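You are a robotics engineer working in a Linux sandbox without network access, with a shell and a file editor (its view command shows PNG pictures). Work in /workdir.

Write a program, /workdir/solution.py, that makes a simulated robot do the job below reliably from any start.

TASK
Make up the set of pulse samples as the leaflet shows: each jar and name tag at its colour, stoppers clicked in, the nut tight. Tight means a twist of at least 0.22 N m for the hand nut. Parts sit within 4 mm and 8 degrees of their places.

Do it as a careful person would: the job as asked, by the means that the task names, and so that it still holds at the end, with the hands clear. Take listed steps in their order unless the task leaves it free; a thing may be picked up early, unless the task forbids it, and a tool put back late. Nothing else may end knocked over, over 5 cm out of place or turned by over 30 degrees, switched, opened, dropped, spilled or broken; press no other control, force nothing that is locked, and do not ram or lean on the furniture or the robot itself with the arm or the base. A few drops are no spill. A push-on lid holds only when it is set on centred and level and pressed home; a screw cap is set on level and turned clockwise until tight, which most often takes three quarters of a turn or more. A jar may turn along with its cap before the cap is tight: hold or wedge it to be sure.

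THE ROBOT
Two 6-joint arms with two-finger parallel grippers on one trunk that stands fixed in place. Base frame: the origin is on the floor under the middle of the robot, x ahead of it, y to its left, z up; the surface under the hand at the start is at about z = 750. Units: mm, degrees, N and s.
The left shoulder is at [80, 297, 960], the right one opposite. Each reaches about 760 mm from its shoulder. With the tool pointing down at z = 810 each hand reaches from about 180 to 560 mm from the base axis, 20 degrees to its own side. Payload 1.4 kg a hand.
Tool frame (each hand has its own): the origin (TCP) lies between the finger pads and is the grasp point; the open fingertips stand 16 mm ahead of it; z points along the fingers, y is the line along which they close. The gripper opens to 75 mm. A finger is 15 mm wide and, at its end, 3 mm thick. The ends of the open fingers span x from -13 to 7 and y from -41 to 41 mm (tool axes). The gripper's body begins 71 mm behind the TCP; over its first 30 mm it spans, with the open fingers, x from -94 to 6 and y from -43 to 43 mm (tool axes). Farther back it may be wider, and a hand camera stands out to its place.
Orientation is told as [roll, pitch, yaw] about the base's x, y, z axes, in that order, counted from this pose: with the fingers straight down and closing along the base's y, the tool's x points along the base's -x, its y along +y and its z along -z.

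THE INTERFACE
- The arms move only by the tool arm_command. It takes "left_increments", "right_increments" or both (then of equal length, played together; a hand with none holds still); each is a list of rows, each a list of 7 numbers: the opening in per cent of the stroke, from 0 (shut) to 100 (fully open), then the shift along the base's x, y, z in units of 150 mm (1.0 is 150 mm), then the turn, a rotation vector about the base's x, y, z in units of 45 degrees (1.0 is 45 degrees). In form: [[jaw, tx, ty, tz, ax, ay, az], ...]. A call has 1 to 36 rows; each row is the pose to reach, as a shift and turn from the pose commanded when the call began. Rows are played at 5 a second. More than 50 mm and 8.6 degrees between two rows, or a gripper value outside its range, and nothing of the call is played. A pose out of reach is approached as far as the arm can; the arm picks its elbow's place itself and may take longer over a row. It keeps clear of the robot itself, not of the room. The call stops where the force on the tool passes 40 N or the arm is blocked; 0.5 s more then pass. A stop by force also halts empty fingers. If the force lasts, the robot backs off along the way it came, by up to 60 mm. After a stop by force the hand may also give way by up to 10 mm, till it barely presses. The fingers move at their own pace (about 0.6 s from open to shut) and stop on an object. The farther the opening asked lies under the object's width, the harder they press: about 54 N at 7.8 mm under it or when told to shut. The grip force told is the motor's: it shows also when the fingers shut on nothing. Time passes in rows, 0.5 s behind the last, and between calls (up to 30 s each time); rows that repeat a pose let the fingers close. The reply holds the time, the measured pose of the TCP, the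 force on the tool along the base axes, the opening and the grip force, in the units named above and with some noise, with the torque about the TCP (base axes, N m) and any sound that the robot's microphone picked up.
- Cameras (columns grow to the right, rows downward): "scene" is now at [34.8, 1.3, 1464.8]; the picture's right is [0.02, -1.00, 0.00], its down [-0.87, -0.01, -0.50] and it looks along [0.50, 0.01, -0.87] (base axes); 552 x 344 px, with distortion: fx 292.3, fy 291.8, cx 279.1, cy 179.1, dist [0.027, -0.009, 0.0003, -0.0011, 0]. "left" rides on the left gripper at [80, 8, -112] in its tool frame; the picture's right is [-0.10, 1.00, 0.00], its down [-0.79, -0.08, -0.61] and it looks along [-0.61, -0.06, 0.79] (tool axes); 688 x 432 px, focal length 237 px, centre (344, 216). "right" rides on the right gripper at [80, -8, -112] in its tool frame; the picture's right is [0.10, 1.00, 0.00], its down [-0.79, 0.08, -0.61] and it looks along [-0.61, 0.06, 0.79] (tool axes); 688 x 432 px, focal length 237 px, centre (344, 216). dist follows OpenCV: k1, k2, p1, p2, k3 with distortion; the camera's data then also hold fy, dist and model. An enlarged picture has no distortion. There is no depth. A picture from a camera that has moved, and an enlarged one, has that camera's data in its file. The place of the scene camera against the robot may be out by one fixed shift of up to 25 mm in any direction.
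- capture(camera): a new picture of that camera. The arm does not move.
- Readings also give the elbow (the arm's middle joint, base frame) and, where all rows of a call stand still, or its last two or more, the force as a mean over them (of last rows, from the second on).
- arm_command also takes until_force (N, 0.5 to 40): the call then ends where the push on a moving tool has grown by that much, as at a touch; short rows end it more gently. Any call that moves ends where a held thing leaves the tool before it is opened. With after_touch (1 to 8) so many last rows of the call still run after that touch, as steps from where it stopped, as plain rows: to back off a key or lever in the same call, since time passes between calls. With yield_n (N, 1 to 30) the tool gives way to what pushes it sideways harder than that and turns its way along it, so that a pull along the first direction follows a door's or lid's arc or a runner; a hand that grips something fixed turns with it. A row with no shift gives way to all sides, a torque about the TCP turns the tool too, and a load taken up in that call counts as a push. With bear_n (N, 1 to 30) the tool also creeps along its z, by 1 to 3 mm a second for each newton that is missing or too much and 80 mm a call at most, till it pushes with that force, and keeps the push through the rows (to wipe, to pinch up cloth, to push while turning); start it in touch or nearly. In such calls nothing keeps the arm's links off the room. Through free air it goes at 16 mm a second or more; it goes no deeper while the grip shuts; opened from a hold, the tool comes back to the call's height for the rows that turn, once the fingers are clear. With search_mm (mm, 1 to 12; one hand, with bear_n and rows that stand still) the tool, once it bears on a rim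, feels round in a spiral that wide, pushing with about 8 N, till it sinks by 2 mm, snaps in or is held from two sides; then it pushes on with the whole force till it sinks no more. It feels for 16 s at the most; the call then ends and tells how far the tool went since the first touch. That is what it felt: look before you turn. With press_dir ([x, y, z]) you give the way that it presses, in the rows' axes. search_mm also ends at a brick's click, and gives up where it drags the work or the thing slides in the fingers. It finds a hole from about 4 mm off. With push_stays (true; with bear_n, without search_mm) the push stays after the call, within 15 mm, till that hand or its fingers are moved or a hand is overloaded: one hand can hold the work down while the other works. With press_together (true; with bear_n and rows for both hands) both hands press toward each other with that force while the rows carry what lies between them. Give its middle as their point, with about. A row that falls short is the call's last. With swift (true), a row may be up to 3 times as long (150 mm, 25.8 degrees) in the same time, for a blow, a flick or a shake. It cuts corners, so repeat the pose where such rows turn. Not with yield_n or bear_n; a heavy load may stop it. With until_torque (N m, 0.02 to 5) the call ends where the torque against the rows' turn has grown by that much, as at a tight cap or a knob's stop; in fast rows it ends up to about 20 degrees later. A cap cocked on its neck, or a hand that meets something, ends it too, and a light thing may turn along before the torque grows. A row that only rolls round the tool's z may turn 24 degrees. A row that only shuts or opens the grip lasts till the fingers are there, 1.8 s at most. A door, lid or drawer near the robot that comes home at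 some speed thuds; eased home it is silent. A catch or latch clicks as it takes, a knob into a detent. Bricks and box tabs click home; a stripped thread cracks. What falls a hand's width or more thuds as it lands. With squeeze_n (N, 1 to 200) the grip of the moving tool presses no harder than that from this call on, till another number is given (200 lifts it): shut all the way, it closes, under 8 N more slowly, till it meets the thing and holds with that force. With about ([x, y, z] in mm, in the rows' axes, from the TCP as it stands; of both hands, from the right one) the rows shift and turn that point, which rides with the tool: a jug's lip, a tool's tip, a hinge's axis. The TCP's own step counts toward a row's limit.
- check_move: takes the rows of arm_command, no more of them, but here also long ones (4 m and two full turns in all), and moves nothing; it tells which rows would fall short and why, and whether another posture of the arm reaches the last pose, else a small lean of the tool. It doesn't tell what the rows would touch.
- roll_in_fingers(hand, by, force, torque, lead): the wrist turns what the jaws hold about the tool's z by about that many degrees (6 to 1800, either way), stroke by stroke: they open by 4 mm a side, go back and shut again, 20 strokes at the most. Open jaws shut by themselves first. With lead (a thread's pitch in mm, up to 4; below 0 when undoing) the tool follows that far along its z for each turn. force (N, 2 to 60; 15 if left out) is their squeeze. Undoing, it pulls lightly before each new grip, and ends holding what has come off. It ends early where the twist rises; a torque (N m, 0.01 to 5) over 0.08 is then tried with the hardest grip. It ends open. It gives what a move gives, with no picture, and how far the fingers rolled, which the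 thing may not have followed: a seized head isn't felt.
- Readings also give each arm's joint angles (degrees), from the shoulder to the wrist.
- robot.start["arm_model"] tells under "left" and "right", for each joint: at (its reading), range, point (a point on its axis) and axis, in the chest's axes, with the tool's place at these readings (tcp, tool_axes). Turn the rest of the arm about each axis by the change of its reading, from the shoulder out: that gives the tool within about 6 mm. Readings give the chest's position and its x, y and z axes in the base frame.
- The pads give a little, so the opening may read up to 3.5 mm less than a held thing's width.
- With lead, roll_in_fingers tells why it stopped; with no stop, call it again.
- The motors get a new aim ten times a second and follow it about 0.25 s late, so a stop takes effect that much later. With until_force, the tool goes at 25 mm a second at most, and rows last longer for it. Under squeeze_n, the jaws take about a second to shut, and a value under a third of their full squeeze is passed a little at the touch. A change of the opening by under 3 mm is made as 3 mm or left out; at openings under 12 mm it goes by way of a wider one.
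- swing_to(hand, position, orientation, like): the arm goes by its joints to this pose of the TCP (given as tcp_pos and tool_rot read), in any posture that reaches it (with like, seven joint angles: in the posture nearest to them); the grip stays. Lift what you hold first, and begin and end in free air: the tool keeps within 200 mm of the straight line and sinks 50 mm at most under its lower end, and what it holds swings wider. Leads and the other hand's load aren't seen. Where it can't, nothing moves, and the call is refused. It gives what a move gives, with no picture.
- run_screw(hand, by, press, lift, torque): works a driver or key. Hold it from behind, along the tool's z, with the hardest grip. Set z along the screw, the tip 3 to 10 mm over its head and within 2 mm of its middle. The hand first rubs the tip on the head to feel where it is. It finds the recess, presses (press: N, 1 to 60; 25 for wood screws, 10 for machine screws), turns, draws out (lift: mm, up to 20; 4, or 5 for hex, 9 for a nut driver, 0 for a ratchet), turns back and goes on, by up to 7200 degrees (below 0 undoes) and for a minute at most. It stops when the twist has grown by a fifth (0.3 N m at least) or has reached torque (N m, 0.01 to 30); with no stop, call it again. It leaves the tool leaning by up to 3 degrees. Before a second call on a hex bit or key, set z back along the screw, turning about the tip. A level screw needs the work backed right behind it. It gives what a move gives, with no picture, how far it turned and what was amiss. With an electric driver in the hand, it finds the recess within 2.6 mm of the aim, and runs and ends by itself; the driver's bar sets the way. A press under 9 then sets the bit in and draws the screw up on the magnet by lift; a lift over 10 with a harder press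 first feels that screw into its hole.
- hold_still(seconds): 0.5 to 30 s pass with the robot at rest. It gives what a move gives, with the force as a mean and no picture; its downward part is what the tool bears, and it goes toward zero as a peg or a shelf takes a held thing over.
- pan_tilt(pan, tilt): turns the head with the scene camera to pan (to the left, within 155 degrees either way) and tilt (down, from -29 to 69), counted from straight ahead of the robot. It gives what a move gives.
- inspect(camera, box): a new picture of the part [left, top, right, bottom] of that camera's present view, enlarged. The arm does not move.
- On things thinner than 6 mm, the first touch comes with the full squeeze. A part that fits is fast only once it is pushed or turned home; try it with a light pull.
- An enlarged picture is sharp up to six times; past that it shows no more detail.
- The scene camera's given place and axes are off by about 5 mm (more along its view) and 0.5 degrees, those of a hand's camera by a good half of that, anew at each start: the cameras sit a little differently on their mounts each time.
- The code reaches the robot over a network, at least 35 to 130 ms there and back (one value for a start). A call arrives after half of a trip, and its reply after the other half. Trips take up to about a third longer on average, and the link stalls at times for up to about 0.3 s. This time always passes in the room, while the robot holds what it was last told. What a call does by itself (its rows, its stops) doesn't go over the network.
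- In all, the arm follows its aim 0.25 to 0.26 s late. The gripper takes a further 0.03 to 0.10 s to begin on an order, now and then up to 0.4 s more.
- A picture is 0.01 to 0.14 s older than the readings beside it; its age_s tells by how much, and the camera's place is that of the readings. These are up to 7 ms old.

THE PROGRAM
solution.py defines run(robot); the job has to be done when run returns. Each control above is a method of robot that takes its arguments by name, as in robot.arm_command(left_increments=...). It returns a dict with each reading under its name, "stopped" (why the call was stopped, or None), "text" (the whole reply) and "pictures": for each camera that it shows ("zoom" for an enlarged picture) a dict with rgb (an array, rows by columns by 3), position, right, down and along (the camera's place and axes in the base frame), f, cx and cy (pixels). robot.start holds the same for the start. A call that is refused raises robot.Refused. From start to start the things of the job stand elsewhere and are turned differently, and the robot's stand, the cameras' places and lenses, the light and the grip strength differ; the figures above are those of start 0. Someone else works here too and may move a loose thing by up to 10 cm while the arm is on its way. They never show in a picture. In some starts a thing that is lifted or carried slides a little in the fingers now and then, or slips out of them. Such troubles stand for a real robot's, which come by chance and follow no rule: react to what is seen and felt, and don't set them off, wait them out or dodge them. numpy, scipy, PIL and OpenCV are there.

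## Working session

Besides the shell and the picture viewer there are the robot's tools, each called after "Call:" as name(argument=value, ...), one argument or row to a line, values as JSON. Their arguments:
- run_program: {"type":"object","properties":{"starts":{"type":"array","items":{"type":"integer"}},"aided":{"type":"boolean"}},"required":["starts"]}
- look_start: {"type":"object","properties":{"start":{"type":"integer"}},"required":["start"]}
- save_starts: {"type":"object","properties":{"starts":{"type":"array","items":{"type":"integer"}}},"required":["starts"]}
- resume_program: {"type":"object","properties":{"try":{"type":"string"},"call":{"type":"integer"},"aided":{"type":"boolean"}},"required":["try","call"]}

Start 0 reads:
time: 0.0
left_tcp_pos: [305.5, 252.3, 967.6]
left_tool_rot: [0.3, -0.1, -0.4]
left_force: [0.6, 0.1, 0.0]
left_wrist_torque: [0.0, -0.02, 0.01]
left_width: 75.0
left_grasp_force: 0.1
left_joint angles: [9.6, 4.6, 0.0, 102.6, 72.7, 90.3, 9.2]
left_elbow: [101.2, 293.0, 1222.9]
right_tcp_pos: [288.3, -414.4, 966.2]
right_tool_rot: [0.3, 1.3, -0.7]
right_force: [0.4, -0.8, -0.2]
right_wrist_torque: [0.0, 0.0, -0.01]
right_width: 75.0
right_grasp_force: 0.1
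right_joint angles: [-22.7, 6.4, 0.0, 101.2, 73.7, 90.2, -22.1]
right_elbow: [106.0, -319.0, 1222.1]
chest position: [0.0, 0.1, 960.0]
chest axes: [[1.0, -0.0004, 0.0], [0.0004, 1.0, 0.0], [0.0, 0.0, 1.0]]
head pan, tilt: [0.9, 60.0]
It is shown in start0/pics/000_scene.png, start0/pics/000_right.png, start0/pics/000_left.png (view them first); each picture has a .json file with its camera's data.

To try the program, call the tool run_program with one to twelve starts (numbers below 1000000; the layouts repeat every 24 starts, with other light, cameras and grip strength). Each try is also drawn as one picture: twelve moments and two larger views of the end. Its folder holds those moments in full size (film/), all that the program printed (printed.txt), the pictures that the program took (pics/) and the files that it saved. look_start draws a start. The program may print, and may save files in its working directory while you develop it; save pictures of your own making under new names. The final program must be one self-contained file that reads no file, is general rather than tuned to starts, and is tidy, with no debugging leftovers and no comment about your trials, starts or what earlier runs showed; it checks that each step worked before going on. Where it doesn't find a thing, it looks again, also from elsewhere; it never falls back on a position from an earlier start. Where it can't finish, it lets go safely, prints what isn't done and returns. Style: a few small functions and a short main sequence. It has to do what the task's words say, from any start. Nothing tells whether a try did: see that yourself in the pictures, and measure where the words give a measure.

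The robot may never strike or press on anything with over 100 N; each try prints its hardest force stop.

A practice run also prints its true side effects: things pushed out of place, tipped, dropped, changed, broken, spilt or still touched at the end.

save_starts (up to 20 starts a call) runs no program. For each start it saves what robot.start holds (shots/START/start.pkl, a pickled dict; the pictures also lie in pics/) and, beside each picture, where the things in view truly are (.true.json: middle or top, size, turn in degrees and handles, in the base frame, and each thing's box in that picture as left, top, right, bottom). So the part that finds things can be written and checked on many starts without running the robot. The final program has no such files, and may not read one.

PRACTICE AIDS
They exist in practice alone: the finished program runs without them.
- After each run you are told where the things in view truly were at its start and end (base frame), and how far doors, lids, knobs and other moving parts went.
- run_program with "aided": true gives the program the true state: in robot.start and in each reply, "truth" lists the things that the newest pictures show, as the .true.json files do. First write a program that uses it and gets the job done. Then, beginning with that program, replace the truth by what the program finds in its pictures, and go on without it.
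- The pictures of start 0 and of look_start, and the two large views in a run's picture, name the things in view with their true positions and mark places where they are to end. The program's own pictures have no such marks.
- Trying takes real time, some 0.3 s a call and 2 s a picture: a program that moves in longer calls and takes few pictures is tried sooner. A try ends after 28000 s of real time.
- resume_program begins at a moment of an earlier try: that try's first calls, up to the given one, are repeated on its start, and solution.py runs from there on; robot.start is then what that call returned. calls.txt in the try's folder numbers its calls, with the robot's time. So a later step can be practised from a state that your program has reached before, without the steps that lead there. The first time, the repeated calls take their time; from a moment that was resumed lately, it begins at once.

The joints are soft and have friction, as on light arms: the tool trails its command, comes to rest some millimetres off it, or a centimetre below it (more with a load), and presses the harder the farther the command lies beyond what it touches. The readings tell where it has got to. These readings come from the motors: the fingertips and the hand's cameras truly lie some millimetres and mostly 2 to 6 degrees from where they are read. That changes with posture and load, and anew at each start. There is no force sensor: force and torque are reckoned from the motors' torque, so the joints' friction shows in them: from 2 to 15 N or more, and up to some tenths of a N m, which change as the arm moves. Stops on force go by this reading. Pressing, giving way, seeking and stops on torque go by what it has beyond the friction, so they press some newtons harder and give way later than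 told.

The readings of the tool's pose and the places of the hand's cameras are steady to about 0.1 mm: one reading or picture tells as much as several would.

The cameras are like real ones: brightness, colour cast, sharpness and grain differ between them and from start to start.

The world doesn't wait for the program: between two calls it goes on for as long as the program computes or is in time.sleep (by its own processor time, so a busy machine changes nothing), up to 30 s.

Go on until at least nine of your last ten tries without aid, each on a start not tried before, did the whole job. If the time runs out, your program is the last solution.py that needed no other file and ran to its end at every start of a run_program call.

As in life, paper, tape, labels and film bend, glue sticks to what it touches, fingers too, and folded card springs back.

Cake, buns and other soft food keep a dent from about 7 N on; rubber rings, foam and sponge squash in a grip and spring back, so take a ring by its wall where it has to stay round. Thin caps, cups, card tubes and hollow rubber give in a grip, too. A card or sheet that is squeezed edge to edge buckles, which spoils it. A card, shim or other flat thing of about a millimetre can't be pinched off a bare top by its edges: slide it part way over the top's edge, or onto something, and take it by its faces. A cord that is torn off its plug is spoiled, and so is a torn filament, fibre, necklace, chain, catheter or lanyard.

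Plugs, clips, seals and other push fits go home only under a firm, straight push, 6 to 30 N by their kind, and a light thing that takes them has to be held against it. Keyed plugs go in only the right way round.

```bash
cd /workdir; ls -laR . | head -50; cat start0/pics/*.json
```

```text
.:
total 16
drwxr-xr-x  4 agent agent 4096 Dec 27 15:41 .
drwxr-xr-x 22 root  root  4096 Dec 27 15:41 ..
drwxr-xr-x  2 agent agent 4096 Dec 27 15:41 pics
drwxr-xr-x  3 agent agent 4096 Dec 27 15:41 start0

./pics:
total 8
drwxr-xr-x 2 agent agent 4096 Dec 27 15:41 .
drwxr-xr-x 4 agent agent 4096 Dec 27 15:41 ..

./start0:
total 12
drwxr-xr-x 3 agent agent 4096 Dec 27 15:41 .
drwxr-xr-x 4 agent agent 4096 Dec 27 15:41 ..
drwxr-xr-x 2 agent agent 4096 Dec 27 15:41 pics

./start0/pics:
total 1000
drwxr-xr-x 2 agent agent   4096 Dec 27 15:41 .
drwxr-xr-x 3 agent agent   4096 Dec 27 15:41 ..
-rw-r--r-- 1 agent agent    197 Jan  1  1970 000_left.json
-rw-r--r-- 1 agent agent 345704 Jan  1  1970 000_left.png
-rw-r--r-- 1 agent agent    197 Jan  1  1970 000_right.json
-rw-r--r-- 1 agent agent 358792 Jan  1  1970 000_right.png
-rw-r--r-- 1 agent agent    270 Jan  1  1970 000_scene.json
-rw-r--r-- 1 agent agent 292265 Jan  1  1970 000_scene.png
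{"position": [225.9, 259.9, 1078.3], "right": [0.1057, 0.9944, 0.0057], "down": [0.7843, -0.0868, 0.6143], "along": [0.6113, -0.0605, -0.7891], "f": 237.1, "cx": 344.0, "cy": 216.0, "age_s": 0.119}{"position": [210.3, -421.8, 1080.4], "right": [-0.0849, 0.9964, 0.0087], "down": [0.8011, 0.0631, 0.5953], "along": [0.5926, 0.0575, -0.8035], "f": 237.1, "cx": 344.0, "cy": 216.0, "age_s": 0.126}{"position": [34.8, 1.3, 1464.8], "right": [0.0155, -0.9999, 0.0], "down": [-0.8662, -0.0135, -0.4995], "along": [0.4995, 0.0078, -0.8663], "f": 292.3, "cx": 279.1, "cy": 179.1, "fy": 291.8, "dist": [0.027, -0.009, 0.0003, -0.0011, 0], "model": "radial", "age_s": 0.097}
```

View /workdir/start0/pics/000_scene.png

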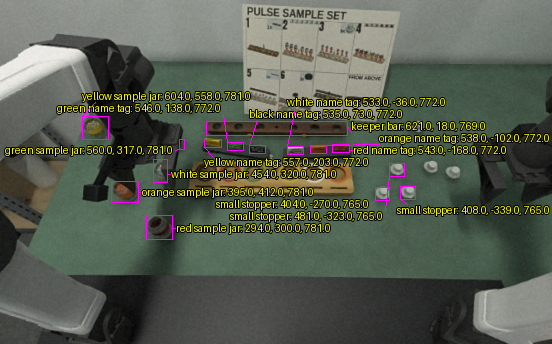

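View /workdir/start0/pics/000_right.png

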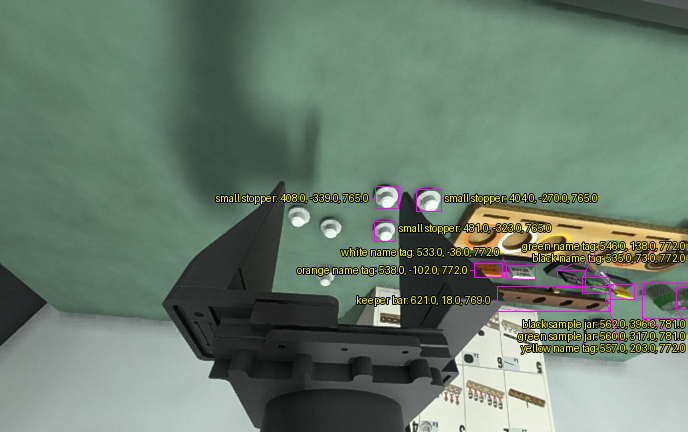

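View /workdir/start0/pics/000_left.png

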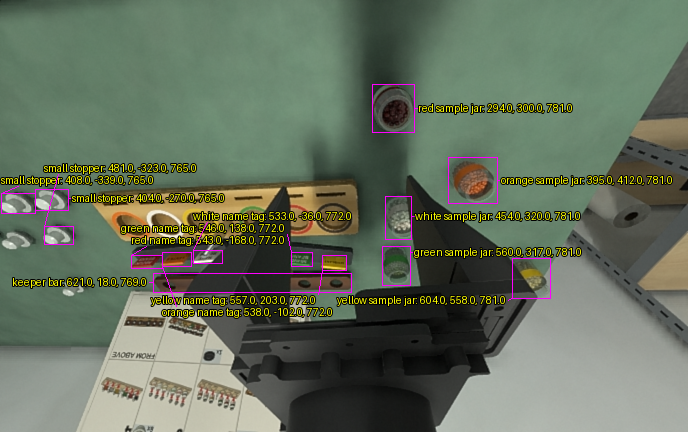

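Call:
save_starts(
  starts=[0,1,2,3,4,5,6,7,8,9,10,11,12,13,14,15,16,17,18,19],
)

```text
shots/0: start.pkl, pics/000_scene.true.json, pics/000_right.true.json, pics/000_left.true.json
shots/1: start.pkl, pics/000_scene.true.json, pics/000_right.true.json, pics/000_left.true.json
shots/2: start.pkl, pics/000_scene.true.json, pics/000_right.true.json, pics/000_left.true.json
shots/3: start.pkl, pics/000_scene.true.json, pics/000_right.true.json, pics/000_left.true.json
shots/4: start.pkl, pics/000_scene.true.json, pics/000_right.true.json, pics/000_left.true.json
shots/5: start.pkl, pics/000_scene.true.json, pics/000_right.true.json, pics/000_left.true.json
shots/6: start.pkl, pics/000_scene.true.json, pics/000_right.true.json, pics/000_left.true.json
shots/7: start.pkl, pics/000_scene.true.json, pics/000_right.true.json, pics/000_left.true.json
shots/8: start.pkl, pics/000_scene.true.json, pics/000_right.true.json, pics/000_left.true.json
shots/9: start.pkl, pics/000_scene.true.json, pics/000_right.true.json, pics/000_left.true.json
shots/10: start.pkl, pics/000_scene.true.json, pics/000_right.true.json, pics/000_left.true.json
shots/11: start.pkl, pics/000_scene.true.json, pics/000_right.true.json, pics/000_left.true.json
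shots/12: start.pkl, pics/000_scene.true.json, pics/000_right.true.json, pics/000_left.true.json
shots/13: start.pkl, pics/000_scene.true.json, pics/000_right.true.json, pics/000_left.true.json
shots/14: start.pkl, pics/000_scene.true.json, pics/000_right.true.json, pics/000_left.true.json
shots/15: start.pkl, pics/000_scene.true.json, pics/000_right.true.json, pics/000_left.true.json
shots/16: start.pkl, pics/000_scene.true.json, pics/000_right.true.json, pics/000_left.true.json
shots/17: start.pkl, pics/000_scene.true.json, pics/000_right.true.json, pics/000_left.true.json
shots/18: start.pkl, pics/000_scene.true.json, pics/000_right.true.json, pics/000_left.true.json
shots/19: start.pkl, pics/000_scene.true.json, pics/000_right.true.json, pics/000_left.true.json
```

```bash
cd /workdir; nproc; free -g; python3 -c "import cv2,numpy,scipy,sys;print(cv2.__version__,numpy.__version__,scipy.__version__,sys.version)"; pip list 2>/dev/null | head -50
```

```text
2
               total        used        free      shared  buff/cache   available
Mem:               3           0           3           0           0           3
Swap:              0           0           0
4.12.0 2.3.5 1.16.1 3.13.15 (main, Aug  5 2026, 12:25:43) [GCC 15.3.0]
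```

Call:
save_starts(
  starts=[20,21,22,23],
)

```text
shots/20: start.pkl, pics/000_scene.true.json, pics/000_right.true.json, pics/000_left.true.json
shots/21: start.pkl, pics/000_scene.true.json, pics/000_right.true.json, pics/000_left.true.json
shots/22: start.pkl, pics/000_scene.true.json, pics/000_right.true.json, pics/000_left.true.json
shots/23: start.pkl, pics/000_scene.true.json, pics/000_right.true.json, pics/000_left.true.json
```

```bash
cd /workdir; ls shots/0 shots/0/pics; cat shots/0/pics/000_scene.true.json; echo; python3 -c "
import pickle
s=pickle.load(open('shots/0/start.pkl','rb'))
for k,v in s.items():
    if k=='pictures':
        for c,p in v.items(): print(c,{a:(b if a!='rgb' else b.shape) for a,b in p.items()})
    else: print(k,repr(v))
"
```

```text
shots/0:
pics
start.pkl

shots/0/pics:
000_left.json
000_left.png
000_left.true.json
000_right.json
000_right.png
000_right.true.json
000_scene.json
000_scene.png
000_scene.true.json
{"time_s": 0.0, "things": [{"name": "black sample jar", "centre": [562.0, 396.0, 781.0], "size": [45.0, 45.0, 62.0], "yaw": -13.0, "tilt": 0, "foot_top_z": [750.0, 812.0]}, {"name": "black name tag", "centre": [535.0, 73.0, 772.0], "size": [44.0, 5.0, 36.0], "yaw": -100.0, "tilt": 0, "foot_top_z": [754.0, 790.0], "box": [249, 145, 265, 153]}, {"name": "red sample jar", "centre": [294.0, 300.0, 781.0], "size": [45.0, 45.0, 62.0], "yaw": 163.0, "tilt": 0, "foot_top_z": [750.0, 812.0], "box": [146, 215, 172, 239]}, {"name": "red name tag", "centre": [543.0, -168.0, 772.0], "size": [44.0, 5.0, 36.0], "yaw": -86.0, "tilt": 0, "foot_top_z": [754.0, 790.0], "box": [332, 144, 349, 152]}, {"name": "green sample jar", "centre": [560.0, 317.0, 781.0], "size": [45.0, 45.0, 62.0], "yaw": -130.0, "tilt": 0, "foot_top_z": [750.0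, 812.0], "box": [179, 139, 184, 149]}, {"name": "green name tag", "centre": [546.0, 138.0, 772.0], "size": [44.0, 5.0, 36.0], "yaw": -100.0, "tilt": 0, "foot_top_z": [754.0, 790.0], "box": [227, 142, 243, 150]}, {"name": "yellow sample jar", "centre": [604.0, 558.0, 781.0], "size": [45.0, 45.0, 62.0], "yaw": 9.0, "tilt": 0, "foot_top_z": [750.0, 812.0], "box": [82, 116, 108, 139]}, {"name": "yellow name tag", "centre": [557.0, 203.0, 772.0], "size": [44.0, 5.0, 36.0], "yaw": -100.0, "tilt": 0, "foot_top_z": [754.0, 790.0], "box": [204, 139, 221, 147]}, {"name": "white sample jar", "centre": [454.0, 320.0, 781.0], "size": [45.0, 45.0, 62.0], "yaw": -173.0, "tilt": 0, "foot_top_z": [750.0, 812.0], "box": [153, 159, 167, 182]}, {"name": "white name tag", "centre": [533.0, -36.0, 772.0], "size": [44.0, 5.0, 36.0], "yaw": -86.0, "tilt": 0, "foot_top_z": [754.0, 790.0], "box": [287, 146, 303, 154]}, {"name": "orange sample jar", "centre": [395.0, 412.0, 781.0], "size": [45.0, 45.0, 62.0], "yaw": -101.0, "tilt": 0, "foot_top_z": [750.0, 812.0], "box": [111, 181, 138, 202]}, {"name": "orange name tag", "centre": [538.0, -102.0, 772.0], "size": [44.0, 5.0, 36.0], "yaw": -86.0, "tilt": 0, "foot_top_z": [754.0, 790.0], "box": [310, 145, 326, 153]}, {"name": "keeper bar", "centre": [621.0, 18.0, 769.0], "size": [424.0, 40.0, 10.0], "yaw": -90.0, "tilt": 0, "foot_top_z": [764.0, 774.0], "box": [206, 121, 347, 135]}, {"name": "small stopper", "centre": [404.0, -270.0, 765.0], "size": [37.0, 37.0, 30.0], "yaw": 65.0, "tilt": 0, "foot_top_z": [750.0, 780.0], "box": [375, 187, 389, 200]}, {"name": "small stopper", "centre": [408.0, -339.0, 765.0], "size": [37.0, 37.0, 30.0], "yaw": 80.0, "tilt": 0, "foot_top_z": [750.0, 780.0], "box": [400, 186, 415, 199]}, {"name": "small stopper", "centre":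 [481.0, -323.0, 765.0], "size": [37.0, 37.0, 30.0], "yaw": 33.0, "tilt": 0, "foot_top_z": [750.0, 780.0], "box": [389, 163, 404, 176]}]}
stopped None
text 'time: 0.0\nleft_tcp_pos: [305.5, 252.3, 967.6]\nleft_tool_rot: [0.3, -0.1, -0.4]\nleft_force: [0.6, 0.1, 0.0]\nleft_wrist_torque: [0.0, -0.02, 0.01]\nleft_width: 75.0\nleft_grasp_force: 0.1\nleft_joint angles: [9.6, 4.6, 0.0, 102.6, 72.7, 90.3, 9.2]\nleft_elbow: [101.2, 293.0, 1222.9]\nright_tcp_pos: [288.3, -414.4, 966.2]\nright_tool_rot: [0.3, 1.3, -0.7]\nright_force: [0.4, -0.8, -0.2]\nright_wrist_torque: [0.0, 0.0, -0.01]\nright_width: 75.0\nright_grasp_force: 0.1\nright_joint angles: [-22.7, 6.4, 0.0, 101.2, 73.7, 90.2, -22.1]\nright_elbow: [106.0, -319.0, 1222.1]\nchest position: [0.0, 0.1, 960.0]\nchest axes: [[1.0, -0.0004, 0.0], [0.0004, 1.0, 0.0], [0.0, 0.0, 1.0]]\nhead pan, tilt: [0.9, 60.0]'
time 0.0
left_tcp_pos [305.5, 252.3, 967.6]
left_tool_rot [0.3, -0.1, -0.4]
left_force [0.6, 0.1, 0.0]
left_wrist_torque [0.0, -0.02, 0.01]
left_width 75.0
left_grasp_force 0.1
left_joint angles [9.6, 4.6, 0.0, 102.6, 72.7, 90.3, 9.2]
left_elbow [101.2, 293.0, 1222.9]
right_tcp_pos [288.3, -414.4, 966.2]
right_tool_rot [0.3, 1.3, -0.7]
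right_force [0.4, -0.8, -0.2]
right_wrist_torque [0.0, 0.0, -0.01]
right_width 75.0
right_grasp_force 0.1
right_joint angles [-22.7, 6.4, 0.0, 101.2, 73.7, 90.2, -22.1]
right_elbow [106.0, -319.0, 1222.1]
chest position [0.0, 0.1, 960.0]
chest axes [[1.0, -0.0004, 0.0], [0.0004, 1.0, 0.0], [0.0, 0.0, 1.0]]
head pan, tilt [0.9, 60.0]
scene {'position': array([3.4800e+01, 1.3000e+00, 1.4648e+03]), 'right': array([ 0.0155, -0.9999,  0.    ]), 'down': array([-0.8662, -0.0135, -0.4995]), 'along': array([ 0.4995,  0.0078, -0.8663]), 'f': 292.3, 'cx': 279.1, 'cy': 179.1, 'fy': 291.8, 'dist': array([ 0.027 , -0.009 ,  0.0003, -0.0011,  0.    ]), 'model': 'radial', 'age_s': 0.097, 'rgb': (344, 552, 3)}
right {'position': array([ 210.3, -421.8, 1080.4]), 'right': array([-0.0849,  0.9964,  0.0087]), 'down': array([0.8011, 0.0631, 0.5953]), 'along': array([ 0.5926,  0.0575, -0.8035]), 'f': 237.1, 'cx': 344.0, 'cy': 216.0, 'age_s': 0.126, 'rgb': (432, 688, 3)}
left {'position': array([ 225.9,  259.9, 1078.3]), 'right': array([0.1057, 0.9944, 0.0057]), 'down': array([ 0.7843, -0.0868,  0.6143]), 'along': array([ 0.6113, -0.0605, -0.7891]), 'f': 237.1, 'cx': 344.0, 'cy': 216.0, 'age_s': 0.119, 'rgb': (432, 688, 3)}
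arm_model {'left': {'at': [9.59, 4.63, 0.0, 102.58, 72.71, 90.29, 9.18], 'range': [[-148.0, 173.0], [-88.0, 118.0], [0.0, 0.0], [2.0, 175.0], [-88.0, 88.0], [2.0, 178.0], [-118.0, 118.0]], 'point': [[60.0, 300.0, -40.9], [79.7, 296.6, 0.0], [79.7, 296.6, 0.0], [100.7, 293.1, 263.1], [349.0, 251.2, 248.0], [388.0, 244.6, 174.0], [349.2, 251.3, 138.7]], 'axis': [[0.0, 0.0, -1.0], [0.1665, 0.986, 0.0], [0.0, 0.0, 0.0], [0.1665, 0.986, 0.0], [0.1665, 0.986, 0.0], [0.986, -0.1665, 0.0014], [-0.0022, -0.0047, 1.0]], 'slides': [False, False, False, False, False, False, False], 'tcp': [305.5, 252.3, 7.6], 'tool_axes': [[-1.0, 0.0071, -0.0022], [0.0071, 1.0, 0.0047], [0.0022, 0.0047, -1.0]]}, 'right': {'at': [-22.75, 6.43, 0.0, 101.17, 73.73, 90.17, -22.1], 'range': [[-148.0, 173.0], [-88.0, 118.0], [0.0, 0.0], [2.0, 175.0], [-88.0, 88.0], [2.0, 178.0], [-118.0, 118.0]], 'point': [[60.0, -300.0, -40.9], [78.5, -307.7, 0.0], [78.5, -307.7, 0.0], [105.7, -319.1, 262.3], [337.8, -416.5, 245.4], [372.7, -431.1, 170.5], [335.4, -415.6, 136.2]], 'axis': [[0.0, 0.0, 1.0], [0.3866, 0.9222, 0.0], [0.0, 0.0, 0.0], [0.3866, 0.9222, 0.0], [0.3866, 0.9222, 0.0], [-0.922, 0.3865, 0.0232], [-0.0225, 0.0062, -0.9997]], 'slides': [False, False, False, False, False, False, False], 'tcp': [288.5, -414.3, 6.2], 'tool_axes': [[-0.9997, 0.0111, 0.0226], [0.0113, 0.9999, 0.0059], [-0.0225, 0.0062, -0.9997]]}}
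```

```bash
cd /workdir; cat > solution.py <<'EOF'
import numpy as np, cv2
def run(robot):
    for box in ([235,0,395,105],[240,0,320,55],[310,0,395,55],[240,45,320,105],[310,45,395,105],[180,105,370,205],[180,110,280,200],[270,110,370,200],[360,140,480,215],[70,105,200,250]):
        r=robot.inspect(camera="scene",box=box)
        p=r['pictures']['zoom']
        print(box,p['rgb'].shape,{k:v for k,v in p.items() if k!='rgb'})
    print(r['text'])
    print(robot.start.get('truth'))
EOF
```

```text
(no output)
```

Call:
run_program(
  starts=[0],
  aided=true,
)

```text
start 0: the program ran to its end; ended at 1 s after 10 calls; force stops 0; side effects: none; picture: runs/003_start0/film.png
truly, at the start (base frame, mm): black sample jar middle [562.0, 396.0, 781.0], turned -13.0 degrees; black name tag middle [535.0, 73.0, 772.0], turned -100.0 degrees; red sample jar middle [294.0, 300.0, 781.0], turned 163.0 degrees; red name tag middle [543.0, -168.0, 772.0], turned -86.0 degrees; green sample jar middle [560.0, 317.0, 781.0], turned -130.0 degrees; green name tag middle [546.0, 138.0, 772.0], turned -100.0 degrees; yellow sample jar middle [604.0, 558.0, 781.0], turned 9.0 degrees; yellow name tag middle [557.0, 203.0, 772.0], turned -100.0 degrees; white sample jar middle [454.0, 320.0, 781.0], turned -173.0 degrees; white name tag middle [533.0, -36.0, 772.0], turned -86.0 degrees; orange sample jar middle [395.0, 412.0, 781.0], turned -101.0 degrees; orange name tag middle [538.0, -102.0, 772.0], turned -86.0 degrees; keeper bar middle [621.0, 18.0, 769.0], turned -90.0 degrees; small stopper middle [404.0, -270.0, 765.0], turned 65.0 degrees; small stopper middle [408.0, -339.0, 765.0], turned 80.0 degrees; small stopper middle [481.0, -323.0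, 765.0], turned 33.0 degrees
truly, at the end (base frame, mm): black sample jar middle [562.0, 396.0, 781.0], turned -13.0 degrees; black name tag middle [535.0, 73.0, 772.0], turned -100.0 degrees; red sample jar middle [294.0, 300.0, 781.0], turned 163.0 degrees; red name tag middle [543.0, -168.0, 772.0], turned -86.0 degrees; green sample jar middle [560.0, 317.0, 781.0], turned -130.0 degrees; green name tag middle [546.0, 138.0, 772.0], turned -100.0 degrees; yellow sample jar middle [604.0, 558.0, 781.0], turned 9.0 degrees; yellow name tag middle [557.0, 203.0, 772.0], turned -100.0 degrees; white sample jar middle [454.0, 320.0, 781.0], turned -173.0 degrees; white name tag middle [533.0, -36.0, 772.0], turned -86.0 degrees; orange sample jar middle [395.0, 412.0, 781.0], turned -101.0 degrees; orange name tag middle [538.0, -102.0, 772.0], turned -86.0 degrees; keeper bar middle [621.0, 18.0, 769.0], turned -90.0 degrees; small stopper middle [404.0, -270.0, 765.0], turned 65.0 degrees; small stopper middle [408.0, -339.0, 765.0], turned 80.0 degrees; small stopper middle [481.0, -323.0, 765.0], turned 33.0 degrees
, 'down': array([-0.8662, -0.0138, -0.4995]), 'along': array([ 0.4995,  0.008 , -0.8663]), 'f': 700.6, 'cx': 617.5, 'cy': 177.1, 'age_s': 0.119}
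2.40 times; it has an f, cx and cy of its own
[{'name': 'black sample jar', 'centre': [562.0, 396.0, 781.0], 'size': [45.0, 45.0, 62.0], 'yaw': -13.0, 'tilt': 0, 'foot_top_z': [750.0, 812.0]}, {'name': 'black name tag', 'centre': [535.0, 73.0, 772.0], 'size': [44.0, 5.0, 36.0], 'yaw': -100.0, 'tilt': 0, 'foot_top_z': [754.0, 790.0]}, {'name': 'red sample jar', 'centre': [294.0, 300.0, 781.0], 'size': [45.0, 45.0, 62.0], 'yaw': 163.0, 'tilt': 0, 'foot_top_z': [750.0, 812.0]}, {'name': 'red name tag', 'centre': [543.0, -168.0, 772.0], 'size': [44.0, 5.0, 36.0], 'yaw': -86.0, 'tilt': 0, 'foot_top_z': [754.0, 790.0]}, {'name': 'green sample jar', 'centre': [560.0, 317.0, 781.0], 'size': [45.0, 45.0, 62.0], 'yaw': -130.0, 'tilt': 0, 'foot_top_z': [750.0, 812.0]}, {'name': 'green name tag', 'centre': [546.0, 138.0, 772.0], 'size': [44.0, 5.0, 36.0], 'yaw': -100.0, 'tilt': 0, 'foot_top_z': [754.0, 790.0]}, {'name': 'yellow sample jar', 'centre': [604.0, 558.0, 781.0], 'size': [45.0, 45.0, 62.0], 'yaw': 9.0, 'tilt': 0, 'foot_top_z': [750.0, 812.0]}, {'name': 'yellow name tag', 'centre': [557.0, 203.0, 772.0], 'size': [44.0, 5.0, 36.0], 'yaw': -100.0, 'tilt': 0, 'foot_top_z': [754.0, 790.0]}, {'name': 'white sample jar', 'centre': [454.0, 320.0, 781.0], 'size': [45.0, 45.0, 62.0], 'yaw': -173.0, 'tilt': 0, 'foot_top_z': [750.0, 812.0]}, {'name': 'white name tag', 'centre': [533.0, -36.0, 772.0], 'size': [44.0, 5.0, 36.0], 'yaw': -86.0, 'tilt': 0, 'foot_top_z': [754.0, 790.0]}, {'name': 'orange sample jar', 'centre': [395.0, 412.0, 781.0], 'size': [45.0, 45.0, 62.0], 'yaw': -101.0, 'tilt': 0, 'foot_top_z': [750.0, 812.0]}, {'name': 'orange name tag', 'centre': [538.0, -102.0, 772.0], 'size': [44.0, 5.0, 36.0], 'yaw': -86.0, 'tilt': 0, 'foot_top_z': [754.0, 790.0]}, {'name': 'keeper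 bar', 'centre': [621.0, 18.0, 769.0], 'size': [424.0, 40.0, 10.0], 'yaw': -90.0, 'tilt': 0, 'foot_top_z': [764.0, 774.0]}, {'name': 'small stopper', 'centre': [404.0, -270.0, 765.0], 'size': [37.0, 37.0, 30.0], 'yaw': 65.0, 'tilt': 0, 'foot_top_z': [750.0, 780.0]}, {'name': 'small stopper', 'centre': [408.0, -339.0, 765.0], 'size': [37.0, 37.0, 30.0], 'yaw': 80.0, 'tilt': 0, 'foot_top_z': [750.0, 780.0]}, {'name': 'small stopper', 'centre': [481.0, -323.0, 765.0], 'size': [37.0, 37.0, 30.0], 'yaw': 33.0, 'tilt': 0, 'foot_top_z': [750.0, 780.0]}]
```

```bash
cd /workdir; ls -R runs/003_start0 | head -60; cat runs/003_start0/printed.txt | cut -c1-400; cat runs/003_start0/calls.txt
```

```text
runs/003_start0:
calls.txt
film
film.png
pics
printed.txt
solution.py

runs/003_start0/film:
00_0s.png
01_0s.png
02_0s.png
03_0s.png
04_0s.png
05_0s.png
06_1s.png
07_1s.png
08_1s.png
09_1s.png
10_1s.png
11_1s.png

runs/003_start0/pics:
000_left.json
000_left.png
000_right.json
000_right.png
000_scene.json
000_scene.png
001_zoom.json
001_zoom.png
002_zoom.json
002_zoom.png
003_zoom.json
003_zoom.png
004_zoom.json
004_zoom.png
005_zoom.json
005_zoom.png
006_zoom.json
006_zoom.png
007_zoom.json
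007_zoom.png
008_zoom.json
008_zoom.png
009_zoom.json
009_zoom.png
010_zoom.json
010_zoom.png
[235, 0, 395, 105] (347, 552, 3) {'position': array([3.4800e+01, 1.3000e+00, 1.4648e+03]), 'right': array([ 0.016 , -0.9999,  0.    ]), 'down': array([-0.8662, -0.0138, -0.4995]), 'along': array([ 0.4995,  0.008 , -0.8663]), 'f': 973.6, 'cx': 156.8, 'cy': 592.7, 'age_s': 0.121}
[240, 0, 320, 55] (347, 552, 3) {'position': array([3.4800e+01, 1.3000e+00, 1.4648e+03]), 'right': array([ 0.016 , -0.9999,  0.    ]), 'down': array([-0.8662, -0.0138, -0.4995]), 'along': array([ 0.4995,  0.008 , -0.8663]), 'f': 1865.6, 'cx': 269.6, 'cy': 1135.9, 'age_s': 0.108}
[310, 0, 395, 55] (347, 552, 3) {'position': array([3.4800e+01, 1.3000e+00, 1.4648e+03]), 'right': array([ 0.016 , -0.9999,  0.    ]), 'down': array([-0.8662, -0.0138, -0.4995]), 'along': array([ 0.4995,  0.008 , -0.8663]), 'f': 1860.0, 'cx': -188.7, 'cy': 1132.5, 'age_s': 0.118}
[240, 45, 320, 105] (347, 552, 3) {'position': array([3.4800e+01, 1.3000e+00, 1.4648e+03]), 'right': array([ 0.016 , -0.9999,  0.    ]), 'down': array([-0.8662, -0.0138, -0.4995]), 'along': array([ 0.4995,  0.008 , -0.8663]), 'f': 1699.8, 'cx': 270.4, 'cy': 777.4, 'age_s': 0.128}
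[310, 45, 395, 105] (347, 552, 3) {'position': array([3.4800e+01, 1.3000e+00, 1.4648e+03]), 'right': array([ 0.016 , -0.9999,  0.    ]), 'down': array([-0.8662, -0.0138, -0.4995]), 'along': array([ 0.4995,  0.008 , -0.8663]), 'f': 1695.1, 'cx': -148.2, 'cy': 775.2, 'age_s': 0.095}
[180, 105, 370, 205] (347, 552, 3) {'position': array([3.4800e+01, 1.3000e+00, 1.4648e+03]), 'right': array([ 0.016 , -0.9999,  0.    ]), 'down': array([-0.8662, -0.0138, -0.4995]), 'along': array([ 0.4995,  0.008 , -0.8663]), 'f': 851.9, 'cx': 287.5, 'cy': 243.4, 'age_s': 0.105}
[180, 110, 280, 200] (347, 552, 3) {'position': array([3.4800e+01, 1.3000e+00, 1.4648e+03]), 'right': array([ 0.016 , -0.9999,  0.    ]), 'down': array([-0.8662, -0.0138, -0.4995]), 'along': array([ 0.4995,  0.008 , -0.8663]), 'f': 1124.9, 'cx': 464.0, 'cy': 265.9, 'age_s': 0.115}
[270, 110, 370, 200] (347, 552, 3) {'position': array([3.4800e+01, 1.3000e+00, 1.4648e+03]), 'right': array([ 0.016 , -0.9999,  0.    ]), 'down': array([-0.8662, -0.0138, -0.4995]), 'along': array([ 0.4995,  0.008 , -0.8663]), 'f': 1124.9, 'cx': 118.8, 'cy': 265.9, 'age_s': 0.102}
[360, 140, 480, 215] (347, 552, 3) {'position': array([3.4800e+01, 1.3000e+00, 1.4648e+03]), 'right': array([ 0.016 , -0.9999,  0.    ]), 'down': array([-0.8662, -0.0138, -0.4995]), 'along': array([ 0.4995,  0.008 , -0.8663]), 'f': 1350.9, 'cx': -371.2, 'cy': 180.5, 'age_s': 0.099}
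[70, 105, 200, 250] (347, 552, 3) {'position': array([3.4800e+01, 1.3000e+00, 1.4648e+03]), 'right': array([ 0.016 , -0.9999,  0.    ]), 'down': array([-0.8662, -0.0138, -0.4995]), 'along': array([ 0.4995,  0.008 , -0.8663]), 'f': 700.6, 'cx': 617.5, 'cy': 177.1, 'age_s': 0.119}
2.40 times; it has an f, cx and cy of its own
[{'name': 'black sample jar', 'centre': [562.0, 396.0, 781.0], 'size': [45.0, 45.0, 62.0], 'yaw': -13.0, 'tilt': 0, 'foot_top_z': [750.0, 812.0]}, {'name': 'black name tag', 'centre': [535.0, 73.0, 772.0], 'size': [44.0, 5.0, 36.0], 'yaw': -100.0, 'tilt': 0, 'foot_top_z': [754.0, 790.0]}, {'name': 'red sample jar', 'centre': [294.0, 300.0, 781.0], 'size': [45.0, 45.0, 62.0], 'yaw': 163.0, 'tilt': 
1 0.1 s inspect
2 0.2 s inspect
3 0.3 s inspect
4 0.4 s inspect
5 0.5 s inspect
6 0.6 s inspect
7 0.8 s inspect
8 0.9 s inspect
9 1.0 s inspect
10 1.1 s inspect
```

```bash
cd /workdir; mkdir -p tmp; cat > mont.py <<'EOF'
import sys, cv2, numpy as np
def mont(out, files, cols=2, scale=1.0):
    ims=[cv2.imread(f) if isinstance(f,str) else f for f in files]
    ims=[cv2.resize(i,None,fx=scale,fy=scale,interpolation=cv2.INTER_CUBIC if scale>1 else cv2.INTER_AREA) for i in ims]
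    h=max(i.shape[0] for i in ims); w=max(i.shape[1] for i in ims)
    rows=(len(ims)+cols-1)//cols
    M=np.zeros((rows*h,cols*w,3),np.uint8)
    for k,i in enumerate(ims):
        M[k//cols*h:k//cols*h+i.shape[0],k%cols*w:k%cols*w+i.shape[1]]=i
    cv2.imwrite(out,M)
if __name__=='__main__':
    mont(sys.argv[1],sys.argv[4:],int(sys.argv[2]),float(sys.argv[3]))
EOF
P=runs/003_start0/pics; python3 mont.py tmp/a.png 2 1.5 $P/00{2,3,4,5}_zoom.png; python3 mont.py tmp/b.png 2 1.5 $P/00{7,8,9}_zoom.png $P/010_zoom.png
```

```text
(no output)
```

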